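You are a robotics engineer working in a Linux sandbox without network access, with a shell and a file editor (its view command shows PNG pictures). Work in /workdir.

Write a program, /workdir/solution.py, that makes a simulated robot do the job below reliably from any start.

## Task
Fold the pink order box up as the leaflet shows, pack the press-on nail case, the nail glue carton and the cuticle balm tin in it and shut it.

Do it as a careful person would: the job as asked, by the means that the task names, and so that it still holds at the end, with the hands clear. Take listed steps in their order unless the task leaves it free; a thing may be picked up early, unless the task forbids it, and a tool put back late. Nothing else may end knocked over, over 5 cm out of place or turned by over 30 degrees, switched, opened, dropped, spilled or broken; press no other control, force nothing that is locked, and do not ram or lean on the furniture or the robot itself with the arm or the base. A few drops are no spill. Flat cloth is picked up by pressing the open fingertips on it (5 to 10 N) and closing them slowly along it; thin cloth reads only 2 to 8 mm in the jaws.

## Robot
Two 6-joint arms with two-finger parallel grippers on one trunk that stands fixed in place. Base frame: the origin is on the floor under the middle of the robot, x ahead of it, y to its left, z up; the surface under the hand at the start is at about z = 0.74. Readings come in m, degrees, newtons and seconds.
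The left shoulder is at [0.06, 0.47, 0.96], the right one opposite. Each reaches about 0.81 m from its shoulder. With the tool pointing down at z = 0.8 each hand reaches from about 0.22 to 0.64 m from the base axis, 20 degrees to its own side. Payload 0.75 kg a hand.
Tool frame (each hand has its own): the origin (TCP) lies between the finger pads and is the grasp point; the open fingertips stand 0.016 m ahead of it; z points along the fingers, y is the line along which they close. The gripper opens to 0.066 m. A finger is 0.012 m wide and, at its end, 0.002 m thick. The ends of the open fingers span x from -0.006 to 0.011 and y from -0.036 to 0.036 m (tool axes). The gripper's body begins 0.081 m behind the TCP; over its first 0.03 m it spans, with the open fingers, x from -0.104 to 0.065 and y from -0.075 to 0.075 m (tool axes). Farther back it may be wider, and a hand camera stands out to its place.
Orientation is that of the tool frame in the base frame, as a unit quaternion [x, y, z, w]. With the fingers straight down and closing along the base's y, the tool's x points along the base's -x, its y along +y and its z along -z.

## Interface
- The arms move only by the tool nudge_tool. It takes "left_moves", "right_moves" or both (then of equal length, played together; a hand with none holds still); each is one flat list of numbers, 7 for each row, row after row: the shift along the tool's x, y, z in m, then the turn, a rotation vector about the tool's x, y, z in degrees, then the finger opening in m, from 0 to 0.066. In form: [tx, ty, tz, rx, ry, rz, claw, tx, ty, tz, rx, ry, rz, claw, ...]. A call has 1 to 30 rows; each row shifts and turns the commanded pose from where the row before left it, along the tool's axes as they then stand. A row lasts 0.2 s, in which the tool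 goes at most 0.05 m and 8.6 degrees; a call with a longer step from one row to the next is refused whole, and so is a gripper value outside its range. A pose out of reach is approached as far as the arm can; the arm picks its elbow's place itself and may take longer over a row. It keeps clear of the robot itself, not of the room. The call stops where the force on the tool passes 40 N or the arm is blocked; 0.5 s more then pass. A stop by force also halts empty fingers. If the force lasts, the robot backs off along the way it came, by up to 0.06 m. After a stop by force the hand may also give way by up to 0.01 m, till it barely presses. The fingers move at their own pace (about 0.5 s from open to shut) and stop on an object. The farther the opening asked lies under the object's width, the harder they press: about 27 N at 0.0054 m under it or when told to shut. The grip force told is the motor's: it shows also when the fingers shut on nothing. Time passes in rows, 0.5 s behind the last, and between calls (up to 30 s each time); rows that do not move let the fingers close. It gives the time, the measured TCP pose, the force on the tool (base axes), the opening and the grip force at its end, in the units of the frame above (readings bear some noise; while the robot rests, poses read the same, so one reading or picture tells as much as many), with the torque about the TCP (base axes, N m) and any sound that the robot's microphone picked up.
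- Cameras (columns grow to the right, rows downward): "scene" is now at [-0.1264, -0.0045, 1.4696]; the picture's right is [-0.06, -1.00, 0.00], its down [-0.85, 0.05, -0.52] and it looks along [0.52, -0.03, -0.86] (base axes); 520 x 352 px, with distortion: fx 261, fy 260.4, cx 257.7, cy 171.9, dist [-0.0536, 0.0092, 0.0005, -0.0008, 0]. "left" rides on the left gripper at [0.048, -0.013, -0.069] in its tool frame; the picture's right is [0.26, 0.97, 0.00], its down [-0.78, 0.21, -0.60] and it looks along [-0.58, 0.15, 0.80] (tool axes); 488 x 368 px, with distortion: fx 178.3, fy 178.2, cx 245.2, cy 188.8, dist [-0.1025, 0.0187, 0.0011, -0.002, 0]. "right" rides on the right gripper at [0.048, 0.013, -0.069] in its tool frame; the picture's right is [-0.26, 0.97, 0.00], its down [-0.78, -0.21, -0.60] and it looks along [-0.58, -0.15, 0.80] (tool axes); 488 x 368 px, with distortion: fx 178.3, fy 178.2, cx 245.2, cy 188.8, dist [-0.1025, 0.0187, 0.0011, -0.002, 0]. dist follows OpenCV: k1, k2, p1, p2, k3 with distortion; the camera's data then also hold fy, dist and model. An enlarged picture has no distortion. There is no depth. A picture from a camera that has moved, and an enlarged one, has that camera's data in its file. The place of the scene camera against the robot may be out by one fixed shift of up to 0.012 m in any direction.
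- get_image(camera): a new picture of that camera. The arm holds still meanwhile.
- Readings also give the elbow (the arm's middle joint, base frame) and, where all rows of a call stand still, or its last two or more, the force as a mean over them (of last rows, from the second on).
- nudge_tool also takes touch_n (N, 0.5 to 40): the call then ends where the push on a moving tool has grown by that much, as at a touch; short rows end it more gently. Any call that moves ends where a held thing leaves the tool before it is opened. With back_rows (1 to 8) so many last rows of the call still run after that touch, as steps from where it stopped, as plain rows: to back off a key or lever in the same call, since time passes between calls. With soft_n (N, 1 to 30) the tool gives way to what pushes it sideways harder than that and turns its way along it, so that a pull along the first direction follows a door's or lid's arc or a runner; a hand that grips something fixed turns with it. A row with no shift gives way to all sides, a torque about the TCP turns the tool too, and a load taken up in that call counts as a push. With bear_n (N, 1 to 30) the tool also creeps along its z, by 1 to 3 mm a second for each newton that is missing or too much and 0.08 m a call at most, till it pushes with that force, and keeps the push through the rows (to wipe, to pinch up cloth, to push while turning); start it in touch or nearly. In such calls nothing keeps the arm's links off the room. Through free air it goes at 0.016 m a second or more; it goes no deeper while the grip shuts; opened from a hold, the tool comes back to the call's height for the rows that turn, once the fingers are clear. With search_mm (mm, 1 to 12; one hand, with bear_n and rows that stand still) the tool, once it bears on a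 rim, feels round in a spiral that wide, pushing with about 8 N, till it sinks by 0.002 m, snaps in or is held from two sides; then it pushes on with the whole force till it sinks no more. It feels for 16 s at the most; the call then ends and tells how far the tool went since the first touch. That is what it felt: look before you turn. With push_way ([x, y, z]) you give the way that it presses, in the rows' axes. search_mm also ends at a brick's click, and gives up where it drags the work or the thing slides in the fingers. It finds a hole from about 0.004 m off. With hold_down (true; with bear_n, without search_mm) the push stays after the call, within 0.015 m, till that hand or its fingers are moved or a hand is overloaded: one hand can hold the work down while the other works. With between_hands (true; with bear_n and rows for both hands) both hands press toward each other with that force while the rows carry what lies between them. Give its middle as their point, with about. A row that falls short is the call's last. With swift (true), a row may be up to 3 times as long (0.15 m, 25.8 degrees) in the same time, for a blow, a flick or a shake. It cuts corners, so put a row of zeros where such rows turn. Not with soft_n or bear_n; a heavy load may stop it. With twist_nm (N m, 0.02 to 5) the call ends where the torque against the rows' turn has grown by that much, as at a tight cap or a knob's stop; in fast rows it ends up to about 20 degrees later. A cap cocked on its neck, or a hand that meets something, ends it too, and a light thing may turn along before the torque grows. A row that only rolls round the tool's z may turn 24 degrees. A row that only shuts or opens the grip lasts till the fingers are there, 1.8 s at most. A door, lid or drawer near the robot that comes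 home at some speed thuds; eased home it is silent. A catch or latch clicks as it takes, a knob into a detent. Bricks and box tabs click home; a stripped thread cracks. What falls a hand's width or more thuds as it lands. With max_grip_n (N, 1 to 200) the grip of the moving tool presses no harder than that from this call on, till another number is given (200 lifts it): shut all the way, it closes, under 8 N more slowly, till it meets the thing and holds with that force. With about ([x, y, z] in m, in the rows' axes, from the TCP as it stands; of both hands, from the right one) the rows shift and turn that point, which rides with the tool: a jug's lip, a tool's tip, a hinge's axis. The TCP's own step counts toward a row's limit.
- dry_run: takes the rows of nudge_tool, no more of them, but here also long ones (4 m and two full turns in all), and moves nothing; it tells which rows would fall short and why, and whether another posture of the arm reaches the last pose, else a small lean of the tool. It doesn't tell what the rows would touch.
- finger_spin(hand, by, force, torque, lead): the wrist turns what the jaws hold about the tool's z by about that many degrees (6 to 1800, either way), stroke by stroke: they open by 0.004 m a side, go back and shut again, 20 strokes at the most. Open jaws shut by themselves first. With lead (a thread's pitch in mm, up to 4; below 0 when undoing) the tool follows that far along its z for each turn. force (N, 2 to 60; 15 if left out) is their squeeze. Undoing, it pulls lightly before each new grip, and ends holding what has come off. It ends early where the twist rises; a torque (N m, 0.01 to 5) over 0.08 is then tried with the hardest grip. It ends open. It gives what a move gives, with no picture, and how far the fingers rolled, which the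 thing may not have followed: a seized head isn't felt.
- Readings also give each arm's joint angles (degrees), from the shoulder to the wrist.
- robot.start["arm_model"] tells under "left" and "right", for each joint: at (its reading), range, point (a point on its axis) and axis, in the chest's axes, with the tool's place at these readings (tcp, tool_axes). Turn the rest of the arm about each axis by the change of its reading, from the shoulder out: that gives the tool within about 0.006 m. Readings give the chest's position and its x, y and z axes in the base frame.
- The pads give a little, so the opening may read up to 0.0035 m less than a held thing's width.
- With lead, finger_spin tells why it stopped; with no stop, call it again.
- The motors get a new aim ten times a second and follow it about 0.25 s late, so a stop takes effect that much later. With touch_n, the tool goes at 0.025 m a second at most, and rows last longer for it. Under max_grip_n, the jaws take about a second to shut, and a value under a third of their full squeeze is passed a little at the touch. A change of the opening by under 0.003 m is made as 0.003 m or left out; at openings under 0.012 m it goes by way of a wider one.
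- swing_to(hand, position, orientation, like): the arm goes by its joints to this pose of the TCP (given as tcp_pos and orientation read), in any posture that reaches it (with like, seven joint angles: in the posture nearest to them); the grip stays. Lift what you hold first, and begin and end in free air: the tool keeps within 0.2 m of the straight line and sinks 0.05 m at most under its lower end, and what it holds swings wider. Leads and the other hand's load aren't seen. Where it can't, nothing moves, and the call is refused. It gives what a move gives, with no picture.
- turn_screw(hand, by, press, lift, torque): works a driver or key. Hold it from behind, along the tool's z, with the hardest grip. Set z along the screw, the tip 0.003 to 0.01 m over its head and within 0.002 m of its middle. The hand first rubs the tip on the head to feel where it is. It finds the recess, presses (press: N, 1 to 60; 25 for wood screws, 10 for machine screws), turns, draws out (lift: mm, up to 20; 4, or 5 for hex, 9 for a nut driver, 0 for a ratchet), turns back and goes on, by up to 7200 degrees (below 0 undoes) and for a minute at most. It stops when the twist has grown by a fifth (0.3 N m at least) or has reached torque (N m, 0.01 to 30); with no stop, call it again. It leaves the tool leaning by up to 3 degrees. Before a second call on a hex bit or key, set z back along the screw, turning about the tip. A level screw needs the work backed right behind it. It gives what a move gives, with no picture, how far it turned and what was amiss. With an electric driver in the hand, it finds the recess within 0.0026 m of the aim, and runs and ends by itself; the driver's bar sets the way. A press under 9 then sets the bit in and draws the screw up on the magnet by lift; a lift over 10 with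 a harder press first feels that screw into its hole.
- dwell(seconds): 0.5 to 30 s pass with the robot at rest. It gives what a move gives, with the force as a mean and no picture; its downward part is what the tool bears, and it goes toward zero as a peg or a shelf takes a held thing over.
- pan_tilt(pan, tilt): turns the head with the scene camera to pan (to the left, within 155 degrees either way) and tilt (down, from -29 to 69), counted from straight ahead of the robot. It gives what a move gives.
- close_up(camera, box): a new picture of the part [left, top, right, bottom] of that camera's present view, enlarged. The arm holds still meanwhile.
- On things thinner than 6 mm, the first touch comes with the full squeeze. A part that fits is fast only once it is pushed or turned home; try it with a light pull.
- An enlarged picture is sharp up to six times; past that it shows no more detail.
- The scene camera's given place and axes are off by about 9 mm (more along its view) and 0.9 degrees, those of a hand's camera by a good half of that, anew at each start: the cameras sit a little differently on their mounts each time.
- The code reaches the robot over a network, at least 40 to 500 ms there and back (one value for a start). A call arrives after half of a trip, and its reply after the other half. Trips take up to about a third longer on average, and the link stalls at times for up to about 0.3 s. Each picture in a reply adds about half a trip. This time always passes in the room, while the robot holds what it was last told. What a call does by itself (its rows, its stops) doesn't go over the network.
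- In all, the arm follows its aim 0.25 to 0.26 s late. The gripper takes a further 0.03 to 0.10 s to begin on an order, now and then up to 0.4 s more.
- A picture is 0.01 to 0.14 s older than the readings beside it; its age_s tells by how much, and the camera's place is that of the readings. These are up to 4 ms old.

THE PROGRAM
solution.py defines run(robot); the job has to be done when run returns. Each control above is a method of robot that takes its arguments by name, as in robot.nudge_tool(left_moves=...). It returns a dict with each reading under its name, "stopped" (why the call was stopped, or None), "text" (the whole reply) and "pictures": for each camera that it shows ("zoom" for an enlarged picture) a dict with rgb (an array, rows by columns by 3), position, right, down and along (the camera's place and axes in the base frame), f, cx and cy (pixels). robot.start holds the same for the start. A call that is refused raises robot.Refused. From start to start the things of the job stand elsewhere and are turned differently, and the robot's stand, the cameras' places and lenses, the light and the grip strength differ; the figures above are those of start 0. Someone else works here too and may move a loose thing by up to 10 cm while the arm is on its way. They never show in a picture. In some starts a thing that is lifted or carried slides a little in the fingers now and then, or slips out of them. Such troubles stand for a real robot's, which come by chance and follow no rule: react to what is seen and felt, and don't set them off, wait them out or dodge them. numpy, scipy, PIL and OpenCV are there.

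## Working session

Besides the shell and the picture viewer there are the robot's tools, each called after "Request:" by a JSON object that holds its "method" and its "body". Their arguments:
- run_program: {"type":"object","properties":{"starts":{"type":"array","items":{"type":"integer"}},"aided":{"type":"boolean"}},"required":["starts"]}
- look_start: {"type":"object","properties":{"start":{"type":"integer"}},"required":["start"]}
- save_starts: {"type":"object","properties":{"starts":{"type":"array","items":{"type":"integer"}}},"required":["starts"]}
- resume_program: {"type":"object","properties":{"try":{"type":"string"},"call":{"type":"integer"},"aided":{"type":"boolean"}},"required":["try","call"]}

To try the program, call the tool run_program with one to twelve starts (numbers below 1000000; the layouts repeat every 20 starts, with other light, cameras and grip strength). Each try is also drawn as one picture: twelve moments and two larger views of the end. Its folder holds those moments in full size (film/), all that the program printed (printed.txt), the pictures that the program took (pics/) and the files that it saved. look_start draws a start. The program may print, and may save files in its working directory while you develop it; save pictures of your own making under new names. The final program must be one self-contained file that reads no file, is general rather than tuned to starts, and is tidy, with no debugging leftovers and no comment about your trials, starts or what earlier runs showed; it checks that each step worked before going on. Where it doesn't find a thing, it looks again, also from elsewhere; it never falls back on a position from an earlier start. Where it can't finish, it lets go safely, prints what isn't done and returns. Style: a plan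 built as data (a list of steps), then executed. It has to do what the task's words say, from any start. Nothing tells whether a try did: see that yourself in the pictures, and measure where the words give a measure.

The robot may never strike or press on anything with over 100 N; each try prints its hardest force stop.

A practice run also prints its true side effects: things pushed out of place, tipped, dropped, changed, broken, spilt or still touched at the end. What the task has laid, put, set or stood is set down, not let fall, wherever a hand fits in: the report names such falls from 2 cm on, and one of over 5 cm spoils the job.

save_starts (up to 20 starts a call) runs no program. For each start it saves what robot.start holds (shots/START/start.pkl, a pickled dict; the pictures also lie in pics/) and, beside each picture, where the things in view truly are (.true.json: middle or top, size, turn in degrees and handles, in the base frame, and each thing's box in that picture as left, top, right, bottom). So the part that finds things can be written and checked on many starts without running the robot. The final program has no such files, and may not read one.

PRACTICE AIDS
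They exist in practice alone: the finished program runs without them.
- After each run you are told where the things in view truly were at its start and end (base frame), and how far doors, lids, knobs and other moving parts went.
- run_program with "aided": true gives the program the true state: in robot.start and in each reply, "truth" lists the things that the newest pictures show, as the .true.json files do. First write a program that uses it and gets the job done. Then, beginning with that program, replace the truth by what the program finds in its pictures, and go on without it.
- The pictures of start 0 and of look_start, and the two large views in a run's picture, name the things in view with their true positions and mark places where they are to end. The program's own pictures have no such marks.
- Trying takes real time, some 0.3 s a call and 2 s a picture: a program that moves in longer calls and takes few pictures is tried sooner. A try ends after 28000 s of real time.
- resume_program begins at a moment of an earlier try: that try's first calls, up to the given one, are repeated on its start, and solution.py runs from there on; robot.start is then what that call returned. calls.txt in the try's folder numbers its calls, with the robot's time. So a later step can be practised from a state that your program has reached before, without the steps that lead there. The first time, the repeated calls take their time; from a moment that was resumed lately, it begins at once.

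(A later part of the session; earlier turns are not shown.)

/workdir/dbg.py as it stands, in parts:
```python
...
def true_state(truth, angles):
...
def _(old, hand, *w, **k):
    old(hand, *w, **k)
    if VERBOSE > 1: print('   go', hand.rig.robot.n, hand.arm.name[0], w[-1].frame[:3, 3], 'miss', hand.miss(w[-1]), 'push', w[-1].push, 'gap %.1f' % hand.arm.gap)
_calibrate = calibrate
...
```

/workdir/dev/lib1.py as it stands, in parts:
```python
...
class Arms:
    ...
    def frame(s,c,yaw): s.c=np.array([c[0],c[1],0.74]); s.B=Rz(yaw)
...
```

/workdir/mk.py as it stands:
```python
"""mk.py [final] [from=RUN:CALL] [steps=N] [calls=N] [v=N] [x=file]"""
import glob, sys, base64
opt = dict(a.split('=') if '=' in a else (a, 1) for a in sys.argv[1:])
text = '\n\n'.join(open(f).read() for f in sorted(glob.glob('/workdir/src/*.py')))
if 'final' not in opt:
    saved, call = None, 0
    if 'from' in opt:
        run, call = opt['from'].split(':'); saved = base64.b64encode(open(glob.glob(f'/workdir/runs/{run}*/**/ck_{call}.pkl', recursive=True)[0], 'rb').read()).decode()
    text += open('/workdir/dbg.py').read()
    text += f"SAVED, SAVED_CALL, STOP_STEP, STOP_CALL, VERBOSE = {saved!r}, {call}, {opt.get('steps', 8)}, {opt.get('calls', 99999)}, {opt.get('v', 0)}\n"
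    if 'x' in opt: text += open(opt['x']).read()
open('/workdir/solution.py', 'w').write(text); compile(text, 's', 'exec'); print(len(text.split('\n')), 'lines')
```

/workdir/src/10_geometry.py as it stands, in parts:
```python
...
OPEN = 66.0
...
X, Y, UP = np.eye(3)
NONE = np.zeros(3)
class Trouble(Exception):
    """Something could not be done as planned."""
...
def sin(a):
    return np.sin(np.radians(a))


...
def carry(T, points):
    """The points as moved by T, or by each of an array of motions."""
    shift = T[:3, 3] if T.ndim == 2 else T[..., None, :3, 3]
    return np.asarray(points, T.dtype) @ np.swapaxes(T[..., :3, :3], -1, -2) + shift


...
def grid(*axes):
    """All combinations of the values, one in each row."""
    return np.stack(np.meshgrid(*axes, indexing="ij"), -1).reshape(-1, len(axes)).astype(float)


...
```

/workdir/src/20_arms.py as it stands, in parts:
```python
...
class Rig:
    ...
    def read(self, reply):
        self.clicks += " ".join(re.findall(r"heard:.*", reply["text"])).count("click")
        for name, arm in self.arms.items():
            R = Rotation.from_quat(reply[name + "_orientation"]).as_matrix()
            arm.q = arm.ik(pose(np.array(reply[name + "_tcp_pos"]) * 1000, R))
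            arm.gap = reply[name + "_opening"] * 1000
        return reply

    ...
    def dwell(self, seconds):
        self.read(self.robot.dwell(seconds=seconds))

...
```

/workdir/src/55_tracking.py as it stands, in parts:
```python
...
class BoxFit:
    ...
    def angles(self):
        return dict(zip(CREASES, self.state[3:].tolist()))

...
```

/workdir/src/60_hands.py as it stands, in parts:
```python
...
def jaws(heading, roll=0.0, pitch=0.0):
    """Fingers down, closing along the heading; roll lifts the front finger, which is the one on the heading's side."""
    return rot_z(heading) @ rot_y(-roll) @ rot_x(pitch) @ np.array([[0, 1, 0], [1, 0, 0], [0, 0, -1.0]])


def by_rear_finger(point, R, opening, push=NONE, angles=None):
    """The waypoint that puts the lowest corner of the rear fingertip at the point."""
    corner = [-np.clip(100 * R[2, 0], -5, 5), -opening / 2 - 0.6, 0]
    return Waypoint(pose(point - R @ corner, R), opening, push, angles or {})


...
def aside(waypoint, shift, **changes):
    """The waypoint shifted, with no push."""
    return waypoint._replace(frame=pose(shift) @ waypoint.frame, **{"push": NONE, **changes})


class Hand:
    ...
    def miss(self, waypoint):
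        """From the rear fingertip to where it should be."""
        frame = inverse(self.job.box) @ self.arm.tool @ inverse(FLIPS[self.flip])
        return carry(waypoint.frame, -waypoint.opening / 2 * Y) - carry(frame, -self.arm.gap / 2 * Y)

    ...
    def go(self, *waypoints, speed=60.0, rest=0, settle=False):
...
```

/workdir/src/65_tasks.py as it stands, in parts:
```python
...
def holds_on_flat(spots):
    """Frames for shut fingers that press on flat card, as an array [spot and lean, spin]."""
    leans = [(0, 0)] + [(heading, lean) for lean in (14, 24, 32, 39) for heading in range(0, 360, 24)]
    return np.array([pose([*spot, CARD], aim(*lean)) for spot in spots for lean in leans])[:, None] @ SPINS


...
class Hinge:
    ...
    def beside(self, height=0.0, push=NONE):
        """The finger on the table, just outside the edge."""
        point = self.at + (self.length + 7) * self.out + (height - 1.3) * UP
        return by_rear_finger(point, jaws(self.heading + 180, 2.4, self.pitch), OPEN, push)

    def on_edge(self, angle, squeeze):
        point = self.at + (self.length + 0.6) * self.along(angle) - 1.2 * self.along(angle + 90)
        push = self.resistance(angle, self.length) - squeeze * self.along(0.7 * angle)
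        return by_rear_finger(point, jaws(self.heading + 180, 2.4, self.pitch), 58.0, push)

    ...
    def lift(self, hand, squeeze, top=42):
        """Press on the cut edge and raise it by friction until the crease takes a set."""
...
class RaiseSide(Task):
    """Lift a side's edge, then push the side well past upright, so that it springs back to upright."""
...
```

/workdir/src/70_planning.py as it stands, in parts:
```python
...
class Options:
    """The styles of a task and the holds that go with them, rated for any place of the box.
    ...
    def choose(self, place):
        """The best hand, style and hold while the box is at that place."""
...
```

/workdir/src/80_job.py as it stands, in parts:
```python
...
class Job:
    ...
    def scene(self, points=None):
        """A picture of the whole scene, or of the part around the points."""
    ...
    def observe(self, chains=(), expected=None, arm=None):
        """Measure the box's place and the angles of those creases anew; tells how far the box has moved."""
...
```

```bash
cd /workdir && head -24 runs/069_start5/printed.txt
```

```text
  cal [ 321.2 -138.9 -146.2] worst 0.19 146 [148, 108, 137, 156, 160, 137, 118, 132, 129, 132, 81, 134]
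  D [-5.8  0.1 -0.4]
  see 56 [0.94] mv 0 err [-0.  0. -0.] 
@56 t143 left side: R(-8, 35)1 m19 hold [  0. -48.   3.] lean 32 cpu 5
  see 59 [0.93] mv 0 err [0.1 0.2 0. ] 
  see 67 [0.96] mv 0 err [0.2 0.  0.1] 
left side: the right finger slipped or stuck
  see 90 [0.98] mv 23 err [ 0.3 -0.3  0.1] ls 1/0 lfe 1/1 lbe 3/0
@90 t219 left side: R(-16, 35)0 m18 hold [  0. -48.   3.] lean 24 cpu 5
  see 93 [0.91] mv 0 err [ 0.3 -0.4 -0. ] 
  see 100 [0.95] mv 1 err [ 0.3 -0.2  0. ] 
left side: the right finger slipped or stuck
  see 118 [0.96] mv 18 err [ 0.3 -0.2  0.1] ls 1/0 lfe 1/1 lbe 3/0
@118 t286 left side: L(24, -35)1 m22 hold [30. 48.  3.] lean 14 cpu 5
  see 120 [0.97] mv 1 err [ 0.1 -0.1 -0. ] 
  see 127 [0.98] mv 1 err [ 0.1 -0.1 -0. ] 
left side: the left finger slipped or stuck
  see 151 [0.97] mv 9 err [ 0.3 -0.4 -0. ] ls 1/0 lfe 0/0 lbe 3/0
@151 t357 left side: R(-16, 35)1 m16 hold [ 30. -48.   3.] lean 24 cpu 5
  see 154 [0.96] mv 0 err [ 0.3 -0.2  0. ] 
  see 160 [0.98] mv 1 err [ 0.4 -0.2  0.1] 
left side: the right finger slipped or stuck
  see 178 [0.96] mv 32 err [ 0.5 -0.3  0. ] ls 1/0 lfe 1/1 lbe 3/0
@178 t422 left side: R(0, 35)1 m15 hold [  0. -24.   3.] lean 39 cpu 5
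```

View /workdir/runs/069_start5/film.png

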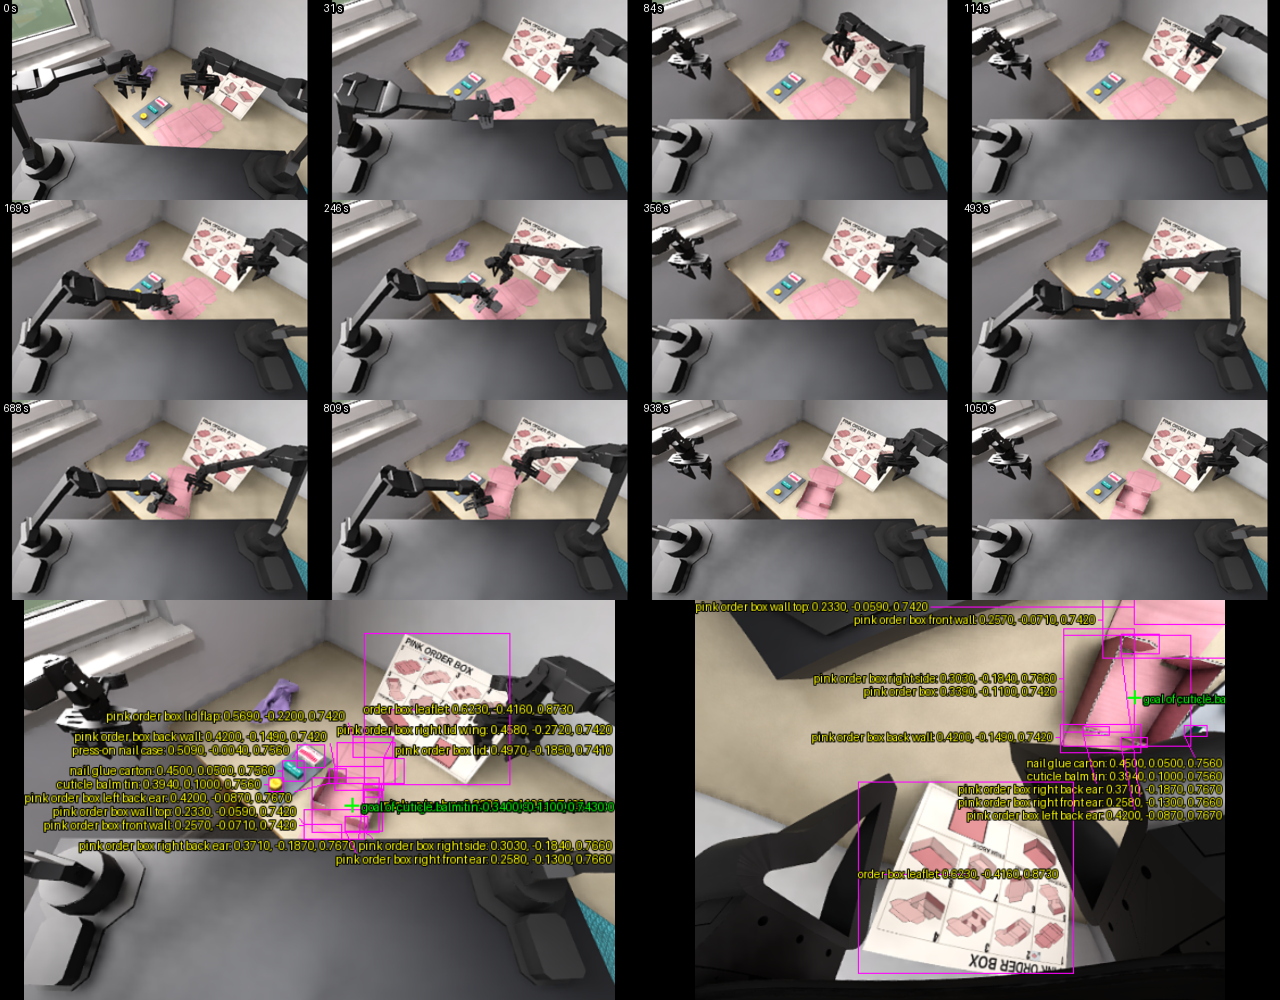

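```bash
cd /workdir && python3 - <<'EOF'
import re
s=open('dbg.py').read()
s=s.replace("""'push', w[-1].push, 'gap %.1f' % hand.arm.gap)""","""'push', w[-1].push, 'gap %.1f' % hand.arm.gap, 'G', hand.rig.robot.reply[hand.arm.name + '_grasp_force'])""")
s=s.replace("""hand.arm.name[0], w[-1].frame[:3, 3], 'miss'""","""hand.arm.name[0], 'z %.0f' % w[-1].frame[2, 3], 'miss'""")
open('dbg.py','w').write(s)
EOF
cat > x1.py <<'EOF'
def EXTRA(job):
    global VERBOSE
    task = RaiseSide(job, 'left'); c = Options(task).choose(job.place); job.ck = 0; job.t0 = 0
    def perform(hand, *style):
        global VERBOSE
        for P in (3, 5, 7):
            hinge = task.hinge(*style); VERBOSE = 2
            try: hinge.lift(hand, P)
            except Trouble as t: print(t); hand.go(aside(hinge.beside(30), NONE))
            VERBOSE = 1; hand.go(hinge.beside(30)); job.observe([{task.name: (0, 40)}], {task.name: 12.0}, hand.arm)
            if job.angles[task.name] > 8: break
        raise Trouble('x')
    task.perform = perform; job.perform(task, c)
EOF
python3 mk.py from=069:56 x=x1.py v=1
```

```text
2172 lines
```

Request:
{"method": "resume_program", "body": {"try": "069_start5", "call": 56, "aided": true}}

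```text
start 5: the program ran to its end; ended at 225 s after 57 calls; force stops 0; side effects: order box is still touched; picture: runs/070_start5/film.png
truly, at the start (base frame, m): pink order box middle [0.327, -0.139, 0.741], turned -146.0 degrees; press-on nail case middle [0.509, -0.004, 0.756], turned -132.0 degrees; pink order box inside top [0.328, -0.14, 0.743], turned -146.0 degrees; nail glue carton middle [0.45, 0.05, 0.756], turned -132.0 degrees; cuticle balm tin middle [0.394, 0.1, 0.756], turned -132.0 degrees; pink order box left front ear middle [0.362, -0.003, 0.741], turned to -0.0 degrees (shut 90.0, open 0.0); order board middle [0.45, 0.05, 0.744], turned -132.0 degrees; pink order box back wall middle [0.378, -0.214, 0.741], turned to -0.0 degrees (shut 90.0, open 0.0); pink order box right side middle [0.24, -0.198, 0.741], turned to -0.0 degrees (shut 90.0, open 0.0); pink order box front wall middle [0.276, -0.064, 0.741], turned to -0.0 degrees (shut 90.0, open 0.0); pink order box inner wall middle [0.246, -0.02, 0.741], turned to 0.0 degrees (shut 90.0, open 0.0); pink order box left side middle [0.414, -0.08, 0.741], turned to -0.0 degrees (shut 90.0, open 0.0); pink order box wall top middle [0.261, -0.042, 0.741], turned to -0.0 degrees (shut 90.0, open 0.0); pink order box right back ear middle [0.29, -0.272, 0.741], turned to 0.0 degrees (shut 90.0, open 0.0); pink order box right front ear middle [0.188, -0.121, 0.741], turned to -0.0 degrees (shut 90.0, open 0.0); pink order box left back ear middle [0.464, -0.154, 0.741], turned to 0.0 degrees (shut 90.0, open 0.0)
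truly, at the end (base frame, m): pink order box middle [0.322, -0.144, 0.741], turned -151.0 degrees; press-on nail case middle [0.509, -0.004, 0.756], turned -132.0 degrees; pink order box inside top [0.323, -0.145, 0.743], turned -151.0 degrees; nail glue carton middle [0.45, 0.05, 0.756], turned -132.0 degrees; cuticle balm tin middle [0.394, 0.1, 0.756], turned -132.0 degrees; pink order box front wall middle [0.277, -0.065, 0.742], turned to 0.0 degrees (shut 90.0, open 0.0); pink order box left side middle [0.413, -0.092, 0.742], turned to 0.3 degrees (shut 90.0, open 0.0); pink order box wall top middle [0.264, -0.042, 0.742], turned to -0.0 degrees (shut 90.0, open 0.0); pink order box left back ear middle [0.457, -0.17, 0.742], turned to 0.0 degrees (shut 90.0, open 0.0); pink order box inner wall middle [0.251, -0.019, 0.742], turned to -0.0 degrees (shut 90.0, open 0.0); pink order box left front ear middle [0.368, -0.012, 0.742], turned to -0.0 degrees (shut 90.0, open 0.0); pink order box right side middle [0.23, -0.196, 0.742], turned to 0.0 degrees (shut 90.0, open 0.0); pink order box back wall middle [0.366, -0.223, 0.741], turned to -0.0 degrees (shut 90.0, open 0.0); pink order box left lid wing middle [0.492, -0.253, 0.742], turned to 0.0 degrees (shut 90.0, open 0.0); order board middle [0.45, 0.05, 0.744], turned -132.0 degrees; pink order box right back ear middle [0.275, -0.274, 0.742], turned to 0.0 degrees (shut 90.0, open 0.0)
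truly, parts that move: pink order box left front ear turns from 90 (shut) to 0 (open) degrees: -0 at the start, -0 to -0 on the way, -0 at the end; pink order box back wall turns from 90 (shut) to 0 (open) degrees: -0 at the start, -0 to -0 on the way, -0 at the end; pink order box right side turns from 90 (shut) to 0 (open) degrees: -0 at the start, -0 to -0 on the way, 0 at the end; pink order box front wall turns from 90 (shut) to 0 (open) degrees: -0 at the start, -0 to -0 on the way, 0 at the end; pink order box inner wall turns from 90 (shut) to 0 (open) degrees: 0 at the start, 0 to 0 on the way, -0 at the end; pink order box left side turns from 90 (shut) to 0 (open) degrees: -0 at the start, -0 to 11 on the way, 0.3 at the end; pink order box wall top turns from 90 (shut) to 0 (open) degrees: -0 at the start, -0 to -0 on the way, -0 at the end; pink order box right back ear turns from 90 (shut) to 0 (open) degrees: 0 at the start, 0 to 0 on the way, 0 at the end
go 71 r z 14 miss [-4.2  2.2  1.9] push [ 4.  -0.   5.1] gap 57.7 G 0.1
   go 72 r z 20 miss [-5.9  4.6  2.4] push [ 4.9 -0.   5.7] gap 57.7 G 0.2
   go 73 r z 25 miss [-6.7  4.5  2.9] push [ 5.9 -0.   5.8] gap 57.7 G 0.0
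   go 74 r z 30 miss [-8.5  4.   3.6] push [ 6.8 -0.   5.4] gap 57.7 G 0.1
   go 75 r z 35 miss [-9.9  4.8  5.8] push [ 6.9 -0.   4. ] gap 57.7 G 0.0
   go 76 r z 18 miss [-1.3 -2.   0.4] push [0. 0. 0.] gap 65.8 G 0.1
  see 79 [0.93] mv 7 err [-0.1  0.4  0.1] ls -0/0
   go 81 r z 10 miss [-0.2 -0.1  0.6] push [0. 0. 0.] gap 65.8 G 0.1
   go 82 r z 2 miss [-2.5 -0.8 -0.5] push [-0. -0. -6.] gap 65.1 G 0.1
   go 83 r z 3 miss [-0.3 -0.8 -0.5] push [ 5. -0. -2.] gap 59.1 G 2.7
   go 84 r z 3 miss [-0.4 -0.8 -0.6] push [ 5. -0.  0.] gap 59.1 G 2.2
   go 85 r z 9 miss [-1.1 -1.7  4. ] push [ 5.1 -0.   0.2] gap 59.8 G 4.2
   go 86 r z 14 miss [-9.5  4.8  7.4] push [ 5.6 -0.   2.5] gap 58.2 G 0.0
   go 87 r z 14 miss [-9.5  5.1  4.8] push [ 6.2 -0.   6.3] gap 58.2 G 0.1
   go 88 r z 20 miss [-8.4  5.6  2.1] push [ 7.6 -0.   8. ] gap 58.2 G 0.1
   go 89 r z 25 miss [-10.7   6.6   3.8] push [ 8.6 -0.   7.1] gap 58.2 G 0.1
   go 90 r z 30 miss [-12.4   6.3   5.6] push [ 9.3 -0.   5.8] gap 58.2 G 0.2
   go 91 r z 35 miss [-13.7   6.    8.8] push [ 9.4 -0.   3.9] gap 58.2 G 0.2
   go 92 r z 18 miss [-1.8 -1.9  0.8] push [0. 0. 0.] gap 66.0 G 0.1
  see 95 [0.95] mv 7 err [ 0.3 -0.1  0.1] ls 2/1
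   go 98 r z 10 miss [0.1 0.6 0.7] push [0. 0. 0.] gap 66.0 G 0.0
   go 99 r z 2 miss [ 1.1  0.3 -0.7] push [-0. -0. -6.] gap 66.0 G 0.1
   go 100 r z 3 miss [-1.1 -0.6  0.2] push [ 7. -0. -2.] gap 59.3 G 4.2
   go 101 r z 3 miss [-1.6 -1.1  0.1] push [ 7. -0.  0.] gap 59.6 G 4.4
   go 102 r z 9 miss [-3.2 -3.   5.1] push [ 7. -0. -0.] gap 59.3 G 4.6
   go 103 r z 9 miss [-4.6 -4.5  4.7] push [ 7.1 -0.   2.8] gap 59.6 G 4.4
   go 104 r z 9 miss [-5.2 -4.8  3.1] push [ 7.2 -0.   5.4] gap 59.3 G 4.3
   go 105 r z 15 miss [-4.4 -4.5  2.2] push [ 8.3 -0.   7. ] gap 58.9 G 3.0
   go 106 r z 20 miss [-11.3   6.8   3. ] push [ 9.5 -0.   7.4] gap 58.0 G 0.1
   go 107 r z 26 miss [-14.1   8.8   5.6] push [10.5 -0.   6.4] gap 58.0 G 0.0
   go 108 r z 31 miss [-16.3   8.3   7.9] push [11.3 -0.   5.2] gap 58.0 G 0.0
   go 109 r z 35 miss [-18.1   7.6  10.2] push [11.3 -0.   3.1] gap 58.0 G 0.0
the right finger slipped or stuck
   go 110 r z 33 miss [-0.4 -0.7  0.5] push [0. 0. 0.] gap 66.0 G 0.1
  see 113 [0.97] mv 16 err [ 0.  -0.   0.1] ls 1/0
STOPPED x step 0 call 113
```

```bash
cd /workdir && grep -n "^def \|^class " dev/debug.py | tr '\n' ' ' | cut -c1-2500; echo; grep -n "def raise_side" -A28 dev/debug.py | cut -c1-260; grep -n "def lift_edge" -A22 dev/debug.py | cut -c1-260
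```

```text
6:class Spy: 27:def checkpoint(job, label): 32:def flat(o): 37:def unflat(o): 43:def restore(robot): 51:def tipoff(side, o): return np.array([4, side * (o / 2 + 0.6), 15.5]) 52:class X: 75:def jac(a, q): 80:def torques(a): return jac(a, a.q).T @ np.r_[a.force, a.moment] 86:def true_state(truth, n=None, angles=None): 103:def sync(job): 110:def AT(job, P, R, side, o): 112:def lowtip(R, side, o): return np.array([4 - np.clip(R[2, 0] * 100, -5, 5), side * (o / 2 + 0.6), 15.5]) 113:def best_spin(job, h, poses): 120:def jaws(heading, roll=0.0, pitch=0.0): 123:class Op: 146:def look(job, cam='scene', update=True): 149:def drag_flat(job, h, at, heading, places, force=12): 156:def pick(job, h, maker, pitches=(0, 8, -8, 15, -15, 22, -22)): 166:def radial(job, h, P): 168:def hold(job, h, at, tilt, force=18, daz=0, spin=0): 172:def unhold(job, h, up=70): 177:def cs(a): return np.cos(np.radians(a)), np.sin(np.radians(a)) 178:def away(job, h): job.hop(h, PARK[h], 66.); job.rig.anchor(h) 179:def carry_box(job, h, sx, places): 188:def peek(job, h): 190:def lift_and_sweep(job, h, name, at, heading, L, k, top, wait, tilt=10, pitches=(0, 8, -8, 15, -15, 22, -22), preload=9): 212:def fold_ear(job, h, sx, sy, top=160, wait=10, pitches=(0, 8, -8, 15, -15, 22, -22), z=24): 226:def run_poses(job, h, poses, speed=60, tag='', settle=0, **kw): 232:def score(job, h, Ts, o=30): 237:def raised_points(angles): 240:def choose_hold(job, h, work, spots, states=None): 251:def hold_at(job, h, T, force=18): 254:def ear_pose(sx, sy, phi, flip, up=0, s=82, r=40, z=33): 259:def twist_ear(job, h, sx, sy, spots, top=158, wait=10): 272:def tip_pose(P, R, o, flip): 275:def choose_work(job, h, maker, pitches=(0, 8, -8, 15, -15, 22, -22)): 285:def go(job, h, flip, poses, **kw): 288:def tip_now(job, h, flip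): 290:def friction_lift(job, h, flip, C, u, L, k, R, preload, top=34, release=True): 299:def fold_panel(job, h, name, at, heading, L, k, top, wait, spots, tilt=10, preload=8, finish=True): 321:def front(job): 352:def carry2(job, h, places): 366:def fold2(job, h, name, c, top, wait, spots): 376:def lid_state(e): return {'back': e / 1.87, 'lid': e * 0.72 / 1.87, 'flap': e * 0.15 / 1.87} 377:def lid_way(e, x, pitch, overlap, P=0., roll=2.4): 382:def raise_lid(job, h, x=0., top=142): 397:def wing_pose(angles, sx, phi, flip, up=0, tilt=27, r=31, y=206): 401:def twist_wing(job, h, sx, top=152, wait=30, flip=None, e=85): 415:def lid_way2(rest, e, x, pitch, P=1.5): 424:def sweep_lid(job, h, x=0., top=142): 
```

```bash
cd /workdir && sed -n 190,211p dev/debug.py | cut -c1-260; sed -n 290,320p dev/debug.py | cut -c1-260; grep -h "lift\|follow\|set " runs/039_start5/printed.txt | head -20 | cut -c1-200
```

```text
def lift_and_sweep(job, h, name, at, heading, L, k, top, wait, tilt=10, pitches=(0, 8, -8, 15, -15, 22, -22), preload=9):
    u = rot_z(heading)[:, 0]; C = np.r_[at, 1.5]; r = L - 10
    rad = lambda th: u * cs(th)[0] + UP * cs(th)[1]; tan = lambda th: rad(th + 90)
    pitch, flip = pick(job, h, lambda p: [(P, jaws(heading + 180, t, p), o) for P, t, o in ((C + (L + 8) * u, 2.4, 66), (C + r * UP, tilt, 40), (C + r * rad(top), tilt, 36))], pitches)
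    J = lambda t: jaws(heading + 180, t, pitch); R = J(2.4); out = C + (L + 5.6) * u - 1.3 * UP
    op = Op(job, h, [(out, R, 66)], flip); op.hop(out + 60 * UP, R, 66)
    for attempt in range(4):
        op.go([(out + 8 * UP, R, 66)], settle=1)
        op.go([(out, R, 66)], F=-6 * UP, speed=30, rest=1, tag='down'); dz = (op.at - out)[2] * UP
        if job.angles[name] > 4: break
        op.go([(out - 5 * u + dz, R, 58, -preload * u - 2 * UP)], speed=30, rest=3, tag='edge', max_grip_n=200)
        op.go([(C + dz + (L + 0.6) * rad(th) - 1.2 * tan(th), R, 58, -preload * rad(th / 2) + min(th, 14 + 0.4 * (th - 14)) * k / L * tan(th)) for th in (2, 4, 7, 10, 14, 18, 22, 26, 30, 34)], rest=1, tag='lifted'); peek(job, h)
        op.go([(C + dz + (L + 0.6) * rad(th), R, 58, -3 * rad(th)) for th in (26, 18)] + [(C + dz + (L + 6) * rad(15), R, 66, 0 * UP)]); peek(job, h)
    def way(th):
        t = np.interp(th, [20, 70], [2.4, tilt]); psi = min(t + 5.7, 90 - th); edge = C + L * rad(th) - 2 * tan(th); d = min(10, (edge[2] - 1.5) / max(cs(psi)[0], 0.1))
        return edge - d * rad(90 - psi) + dz, J(t), float(np.interp(th, [45, 90], [58, 36]))
    force = lambda th: (8 + 0.4 * th) * k / np.interp(th, [60, 85], [L, r]) * tan(th) - np.interp(th, [30, 60], [7, 0]) * rad(th)
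    th0 = job.angles[name]
    op.go([(*way(th0), -7 * u)], rest=2, tag='under', speed=30)
    op.go([(*way(th), force(th)) for th in np.linspace(th0 + 4, top, 26)], rest=2, tag='swept'); peek(job, h)
    if wait: job.rig.read(job.rig.robot.dwell(seconds=wait)); op.tell('held'); peek(job, h)
    op.go([(*way(th)[:2], 36, 0 * UP) for th in np.arange(top - 10, 0.6 * top - 25, -10)]); op.go([(op.at + 10 * u + 60 * UP, J(tilt), 36)]); peek(job, h)
def friction_lift(job, h, flip, C, u, L, k, R, preload, top=34, release=True):
    rad = lambda th: u * cs(th)[0] + UP * cs(th)[1]; tan = lambda th: rad(th + 90); out = C + (L + 5.6) * u - 1.3 * UP
    go(job, h, flip, [(out + 8 * UP, R, 66)], settle=1)
    go(job, h, flip, [(out, R, 66, -6 * UP)], speed=30, rest=1, tag='down'); dz = (tip_now(job, h, flip) - out)[2] * UP
    go(job, h, flip, [(out - 5 * u + dz, R, 58, -preload * u - 2 * UP)], speed=30, rest=3, tag='edge', max_grip_n=200)
    go(job, h, flip, [(C + dz + (L + 0.6) * rad(th) - 1.2 * tan(th), R, 58, -preload * rad(th / 2) + min(th, 14 + 0.4 * (th - 14)) * k / L * tan(th)) for th in (1, 2, 4, 6, *np.arange(9, top + 1, 3.))], rest=1, tag='lifted'); peek(job, h)
    if not release: return dz
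    go(job, h, flip, [(C + dz + (L + 0.6) * rad(th), R, 58, -3 * rad(th)) for th in (0.8 * top, 0.55 * top)] + [(C + dz + (L + 6) * rad(0.45 * top), R, 66, 0 * UP)]); peek(job, h)
    return dz
def fold_panel(job, h, name, at, heading, L, k, top, wait, spots, tilt=10, preload=8, finish=True):
    g = 'left' if h == 'right' else 'right'
    u = rot_z(heading)[:, 0]; C = np.r_[at, 1.5]; r = L - 10; rad = lambda th: u * cs(th)[0] + UP * cs(th)[1]; tan = lambda th: rad(th + 90)
    def way(th, pitch, dz=0):
        t = np.interp(th, [20, 70], [2.4, tilt]); psi = min(t + 5.7, 90 - th); edge = C + L * rad(th) - 2 * tan(th); d = min(10, (edge[2] - 1.5) / max(cs(psi)[0], 0.1))
        return edge - d * rad(90 - psi) + dz, jaws(heading + 180, t, pitch), float(np.interp(th, [45, 90], [58, 36]))
    out = C + (L + 5.6) * u - 1.3 * UP
    p, f, W = choose_work(job, h, lambda p: [(out, jaws(heading + 180, 2.4, p), 66)] + [way(th, p) for th in np.linspace(20, top, 7)])
    hold_at(job, g, choose_hold(job, g, W + [(pose([0, 0, 50]) @ T, o) for T, o in W[::3]], spots, [{name: a} for a in (0, 90, 120, top)])[0])
    R = jaws(heading + 180, 2.4, p); th0 = job.angles[name]; dz = 0
    job.hop(h, job.box @ tip_pose((out if th0 < 20 else way(th0 - 12, p)[0]) + 60 * UP, R, 66, f), 66.)
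    for attempt in range(4):
        if job.angles[name] > 6: break
        dz = friction_lift(job, h, f, C, u, L, k, R, preload, 38)
    th0 = job.angles[name]
    if th0 < 6: raise Trouble('no lift')
    force = lambda th: (8 + 0.4 * th) * k / np.interp(th, [60, 85], [L, r]) * tan(th) - np.interp(th, [30, 60], [4, 0]) * rad(th)
    go(job, h, f, [(out + 2.5 * UP + dz, R, 66) if th0 < 20 else way(th0 - 12, p)], settle=1)
    go(job, h, f, [(*way(th, p, dz), force(th) * (th > th0) - 3 * u * (th == th0 < 20)) for th in np.linspace(th0, top, 26)], rest=2, tag='swept', max_grip_n=200); peek(job, h)
    if wait: job.rig.read(job.rig.robot.dwell(seconds=wait)); peek(job, h)
    go(job, h, f, [(*way(th, p)[:2], 36, 0 * UP) for th in np.arange(top - 10, 0.6 * top - 25, -10)]); P, R, o = way(0.6 * top - 25, p); go(job, h, f, [(P + 10 * u + 60 * UP, R, 36)])
    unhold(job, g); away(job, h); away(job, g); look(job)
```

```bash
cd /workdir && cat > x1.py <<'EOF'
class LiftOnly(RaiseSide):
    styles = [(0, 0)]
    holds = holds_on_flat(grid([-50, -30, 0], [0]))
    def way(self, *style):
        h = self.hinge(*style); return [aside(h.beside(), 65 * UP), h.beside(), h.on_edge(42, 0), aside(h.beside(), 65 * UP)]
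def truth_angle(job, name):
    job.scene(); return true_state(job.robot.truth, job.angles)[1][name]
def trial(job, task, hand, pitch, P, mode, roll=2.4, top=24):
    h = task.hinge(pitch, 0); G = lambda: hand.rig.robot.reply[hand.arm.name + '_grasp_force']
    def rolled(w, o):
        point = carry(w.frame, [-np.clip(100 * w.frame[2, 0], -5, 5), -w.opening / 2 - 0.6, 0])
        return by_rear_finger(point, jaws(h.heading + 180, roll, pitch), o, w.push)
    hand.go(rolled(h.beside(8), OPEN), settle=True)
    hand.go(rolled(h.beside(0, -6 * UP), OPEN), speed=30, rest=1)
    dz = np.clip(hand.miss(rolled(h.beside(), OPEN))[2], -4, 4); h.at = h.at - dz * UP
    touch = rolled(h.on_edge(0, P), 58.)
    hand.go(touch._replace(push=touch.push - 2 * UP), speed=30, rest=3)
    line = f'pitch {pitch} P {P} roll {roll} {mode}: dz {dz:.1f} G{G()} {hand.miss(touch)}'
    if mode == 'one':
        w = [rolled(h.on_edge(a, P), 58.) for a in (1, 2, 4, 6, *np.arange(9, top + 1, 3.))]; hand.go(*w, rest=1)
    else:
        for a in np.arange(3, top + 1, 3.):
            w = [rolled(h.on_edge(a, P), 58.)]; hand.go(*w, speed=30); m = hand.miss(w[-1])
            line += f' | {47 * sin(a) - m[2]:.1f} G{G()} {truth_angle(job, task.name):.0f}'
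            if G() < 0.4: break
    print(line, ' END G', G(), hand.miss(w[-1]), 'true', truth_angle(job, task.name))
    hand.go(aside(h.on_edge(10, 0), 5 * h.out, opening=OPEN), h.beside(30))
    if truth_angle(job, task.name) > 1:
        w = by_rear_finger(h.at + 40 * h.out + 1.5 * UP, jaws(h.heading + 180, 8, pitch), 30.)
        hand.go(aside(w, 30 * UP), w._replace(push=-9 * UP), rest=1); hand.rig.dwell(12); hand.go(aside(w, 30 * UP), h.beside(30))
    job.observe([{task.name: (0, 40)}], {task.name: 1.0})
def EXTRA(job):
    task = LiftOnly(job, 'left'); c = Options(task).choose(job.place); job.ck = 0; job.t0 = 0
    def perform(hand, *style):
        for args in ((0, 6, 'steps'), (-8, 6, 'steps'), (8, 6, 'steps'), (-8, 6, 'one'), (8, 6, 'one'), (0, 6, 'one'), (0, 4, 'one'), (0, 6, 'steps', 8), (0, 6, 'steps', 18), (-8, 6, 'steps', 18)):
            trial(job, task, hand, *args)
        raise Trouble('x')
    task.perform = perform; job.perform(task, c)
EOF
python3 mk.py from=069:56 x=x1.py v=0
```

```text
2197 lines
```

Request:
{"method": "resume_program", "body": {"try": "069_start5", "call": 56, "aided": true}}

```text
start 5: the program ran to its end; ended at 516 s after 230 calls; force stops 0; side effects: order box is still touched; picture: runs/071_start5/film.png
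truly, at the start (base frame, m): pink order box middle [0.327, -0.139, 0.741], turned -146.0 degrees; press-on nail case middle [0.509, -0.004, 0.756], turned -132.0 degrees; pink order box inside top [0.328, -0.14, 0.743], turned -146.0 degrees; nail glue carton middle [0.45, 0.05, 0.756], turned -132.0 degrees; cuticle balm tin middle [0.394, 0.1, 0.756], turned -132.0 degrees; pink order box left front ear middle [0.362, -0.003, 0.741], turned to -0.0 degrees (shut 90.0, open 0.0); order board middle [0.45, 0.05, 0.744], turned -132.0 degrees; pink order box back wall middle [0.378, -0.214, 0.741], turned to -0.0 degrees (shut 90.0, open 0.0); pink order box right side middle [0.24, -0.198, 0.741], turned to -0.0 degrees (shut 90.0, open 0.0); pink order box front wall middle [0.276, -0.064, 0.741], turned to -0.0 degrees (shut 90.0, open 0.0); pink order box inner wall middle [0.246, -0.02, 0.741], turned to 0.0 degrees (shut 90.0, open 0.0); pink order box left side middle [0.414, -0.08, 0.741], turned to -0.0 degrees (shut 90.0, open 0.0); pink order box wall top middle [0.261, -0.042, 0.741], turned to -0.0 degrees (shut 90.0, open 0.0); pink order box right back ear middle [0.29, -0.272, 0.741], turned to 0.0 degrees (shut 90.0, open 0.0); pink order box right front ear middle [0.188, -0.121, 0.741], turned to -0.0 degrees (shut 90.0, open 0.0); pink order box left back ear middle [0.464, -0.154, 0.741], turned to 0.0 degrees (shut 90.0, open 0.0)
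truly, at the end (base frame, m): pink order box middle [0.326, -0.141, 0.741], turned -146.0 degrees; press-on nail case middle [0.509, -0.004, 0.756], turned -132.0 degrees; pink order box inside top [0.327, -0.142, 0.743], turned -146.0 degrees; nail glue carton middle [0.45, 0.05, 0.756], turned -132.0 degrees; cuticle balm tin middle [0.394, 0.1, 0.756], turned -132.0 degrees; pink order box left side middle [0.414, -0.083, 0.744], turned to 5.6 degrees (shut 90.0, open 0.0); pink order box front wall middle [0.276, -0.066, 0.741], turned to -0.0 degrees (shut 90.0, open 0.0); pink order box left front ear middle [0.362, -0.006, 0.744], turned to 0.1 degrees (shut 90.0, open 0.0); pink order box left back ear middle [0.463, -0.157, 0.744], turned to 0.1 degrees (shut 90.0, open 0.0); pink order box back wall middle [0.376, -0.216, 0.741], turned to 0.0 degrees (shut 90.0, open 0.0); pink order box right side middle [0.239, -0.199, 0.741], turned to 0.0 degrees (shut 90.0, open 0.0); pink order box wall top middle [0.261, -0.043, 0.742], turned to -0.0 degrees (shut 90.0, open 0.0); pink order box right front ear middle [0.188, -0.122, 0.742], turned to -0.0 degrees (shut 90.0, open 0.0); pink order box inner wall middle [0.247, -0.021, 0.742], turned to -0.0 degrees (shut 90.0, open 0.0); pink order box right back ear middle [0.289, -0.274, 0.742], turned to 0.0 degrees (shut 90.0, open 0.0); order board middle [0.45, 0.05, 0.744], turned -132.0 degrees
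truly, parts that move: pink order box left front ear turns from 90 (shut) to 0 (open) degrees: -0 at the start, -0 to 0.1 on the way, 0.1 at the end; pink order box back wall turns from 90 (shut) to 0 (open) degrees: -0 at the start, -0 to -0 on the way, 0 at the end; pink order box right side turns from 90 (shut) to 0 (open) degrees: -0 at the start, -0 to -0 on the way, 0 at the end; pink order box front wall turns from 90 (shut) to 0 (open) degrees: -0 at the start, -0 to -0 on the way, -0 at the end; pink order box inner wall turns from 90 (shut) to 0 (open) degrees: 0 at the start, 0 to 0 on the way, -0 at the end; pink order box left side turns from 90 (shut) to 0 (open) degrees: -0 at the start, -0 to 30 on the way, 5.6 at the end; pink order box wall top turns from 90 (shut) to 0 (open) degrees: -0 at the start, -0 to -0 on the way, -0 at the end; pink order box right back ear turns from 90 (shut) to 0 (open) degrees: 0 at the start, 0 to 0 on the way, 0 at the end
@0 t0 left side: R(0, 0)1 m-1 hold [0. 0. 3.] lean 39 cpu 2
pitch 0 P 6 roll 2.4 steps: dz -0.5 G2.8 [-0.2  1.   0. ] | -0.0 G5.1 0 | 1.8 G5.3 2 | 4.3 G5.2 5 | 6.6 G5.4 8 | 8.9 G5.6 11 | 10.9 G5.6 14 | 13.7 G5.2 17 | 16.8 G5.5 22  END G 5.5 [0.1 0.6 2.3] true 21.6
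  see 94 [0.98] mv 1 ls 5/4
pitch -8 P 6 roll 2.4 steps: dz -0.4 G3.2 [-0.3 -0.  -0.3] | 0.4 G4.7 4 | 2.7 G4.7 8 | 4.5 G4.6 10 | 6.5 G5.0 12 | 8.8 G4.2 15 | 10.9 G4.5 18 | 13.3 G4.4 21 | 15.3 G4.6 24  END G 4.6 [-0.5 -0.4  3.8] true 24.6
  see 120 [0.98] mv 1 ls 6/5
pitch 8 P 6 roll 2.4 steps: dz -0.6 G3.5 [-0.4  0.   0.1] | 1.3 G4.9 6 | 3.0 G5.0 9 | 5.3 G4.7 12 | 7.3 G4.8 14 | 10.4 G5.0 18 | 11.7 G4.8 20 | 14.1 G4.9 23 | 15.7 G4.7 26  END G 4.7 [-1.1 -0.4  3.4] true 25.6
  see 147 [0.97] mv 1 ls 5/5
pitch -8 P 6 roll 2.4 one: dz -0.7 G4.5 [-0.5 -0.2 -0.6]  END G 3.7 [-2.2 -0.1  0.3] true 29.7
  see 162 [0.99] mv 0 ls 7/6
pitch 8 P 6 roll 2.4 one: dz -0.8 G3.6 [-0.5  0.6 -0.4]  END G 5.1 [-1.4  0.6  2.7] true 27.2
  see 177 [0.96] mv 0 ls 7/6
pitch 0 P 6 roll 2.4 one: dz -0.3 G3.0 [-0.3  0.3 -0.2]  END G 4.9 [-0.9  0.3  2.8] true 26.7
  see 188 [0.98] mv 0 ls 7/6
pitch 0 P 4 roll 2.4 one: dz -0.7 G0.2 [ 0.1 -0.1 -0. ]  END G 3.6 [-0.4 -0.1  4.1] true 25.6
  see 201 [0.97] mv 0 ls 7/6
pitch 0 P 6 roll 8 steps: dz -0.5 G3.3 [-0.5  0.8 -0. ] | 0.0 G5.1 6 | 1.7 G5.2 8 | 4.9 G4.6 11 | 7.5 G4.8 15 | 8.9 G4.4 16 | 11.4 G4.4 20 | 14.3 G5.4 23 | 16.4 G4.5 26  END G 4.5 [-1.1  0.6  2.8] true 26.5
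  see 228 [0.96] mv 1 ls 7/6
pitch 0 P 6 roll 18 steps: dz -1.1 G4.0 [-0.7  3.  -0.2] | 3.2 G4.4 10 | 5.5 G3.6 12 | 7.5 G3.4 15 | 9.5 G3.0 17 | 11.6 G3.2 21 | 14.1 G2.9 24 | 16.9 G3.3 28 | 18.7 G3.4 30  END G 3.4 [-2.8  2.9  0.5] true 30.0
  see 258 [0.98] mv 0 ls 8/6
pitch -8 P 6 roll 18 steps: dz -0.9 G4.7 [-0.5 -0.2 -0.4] | 4.4 G5.5 10 | 4.8 G6.1 11 | 5.5 G6.0 12 | 7.4 G5.3 14 | 9.5 G5.2 17 | 11.7 G4.5 20 | 13.9 G4.5 23 | 15.9 G4.2 26  END G 4.2 [-1.3 -0.2  3.2] true 25.8
  see 286 [1.0] mv 1 ls 8/6 lbe 5/0
STOPPED x step 0 call 286
```

```bash
cd /workdir && head -8 runs/071_start5/printed.txt | cut -c1-330
```

```text
@0 t0 left side: R(0, 0)1 m-1 hold [0. 0. 3.] lean 39 cpu 2
pitch 0 P 6 roll 2.4 steps: dz -0.5 G2.8 [-0.2  1.   0. ] | -0.0 G5.1 0 | 1.8 G5.3 2 | 4.3 G5.2 5 | 6.6 G5.4 8 | 8.9 G5.6 11 | 10.9 G5.6 14 | 13.7 G5.2 17 | 16.8 G5.5 22  END G 5.5 [0.1 0.6 2.3] true 21.6
  see 94 [0.98] mv 1 ls 5/4
pitch -8 P 6 roll 2.4 steps: dz -0.4 G3.2 [-0.3 -0.  -0.3] | 0.4 G4.7 4 | 2.7 G4.7 8 | 4.5 G4.6 10 | 6.5 G5.0 12 | 8.8 G4.2 15 | 10.9 G4.5 18 | 13.3 G4.4 21 | 15.3 G4.6 24  END G 4.6 [-0.5 -0.4  3.8] true 24.6
  see 120 [0.98] mv 1 ls 6/5
pitch 8 P 6 roll 2.4 steps: dz -0.6 G3.5 [-0.4  0.   0.1] | 1.3 G4.9 6 | 3.0 G5.0 9 | 5.3 G4.7 12 | 7.3 G4.8 14 | 10.4 G5.0 18 | 11.7 G4.8 20 | 14.1 G4.9 23 | 15.7 G4.7 26  END G 4.7 [-1.1 -0.4  3.4] true 25.6
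  see 147 [0.97] mv 1 ls 5/5
pitch -8 P 6 roll 2.4 one: dz -0.7 G4.5 [-0.5 -0.2 -0.6]  END G 3.7 [-2.2 -0.1  0.3] true 29.7
```

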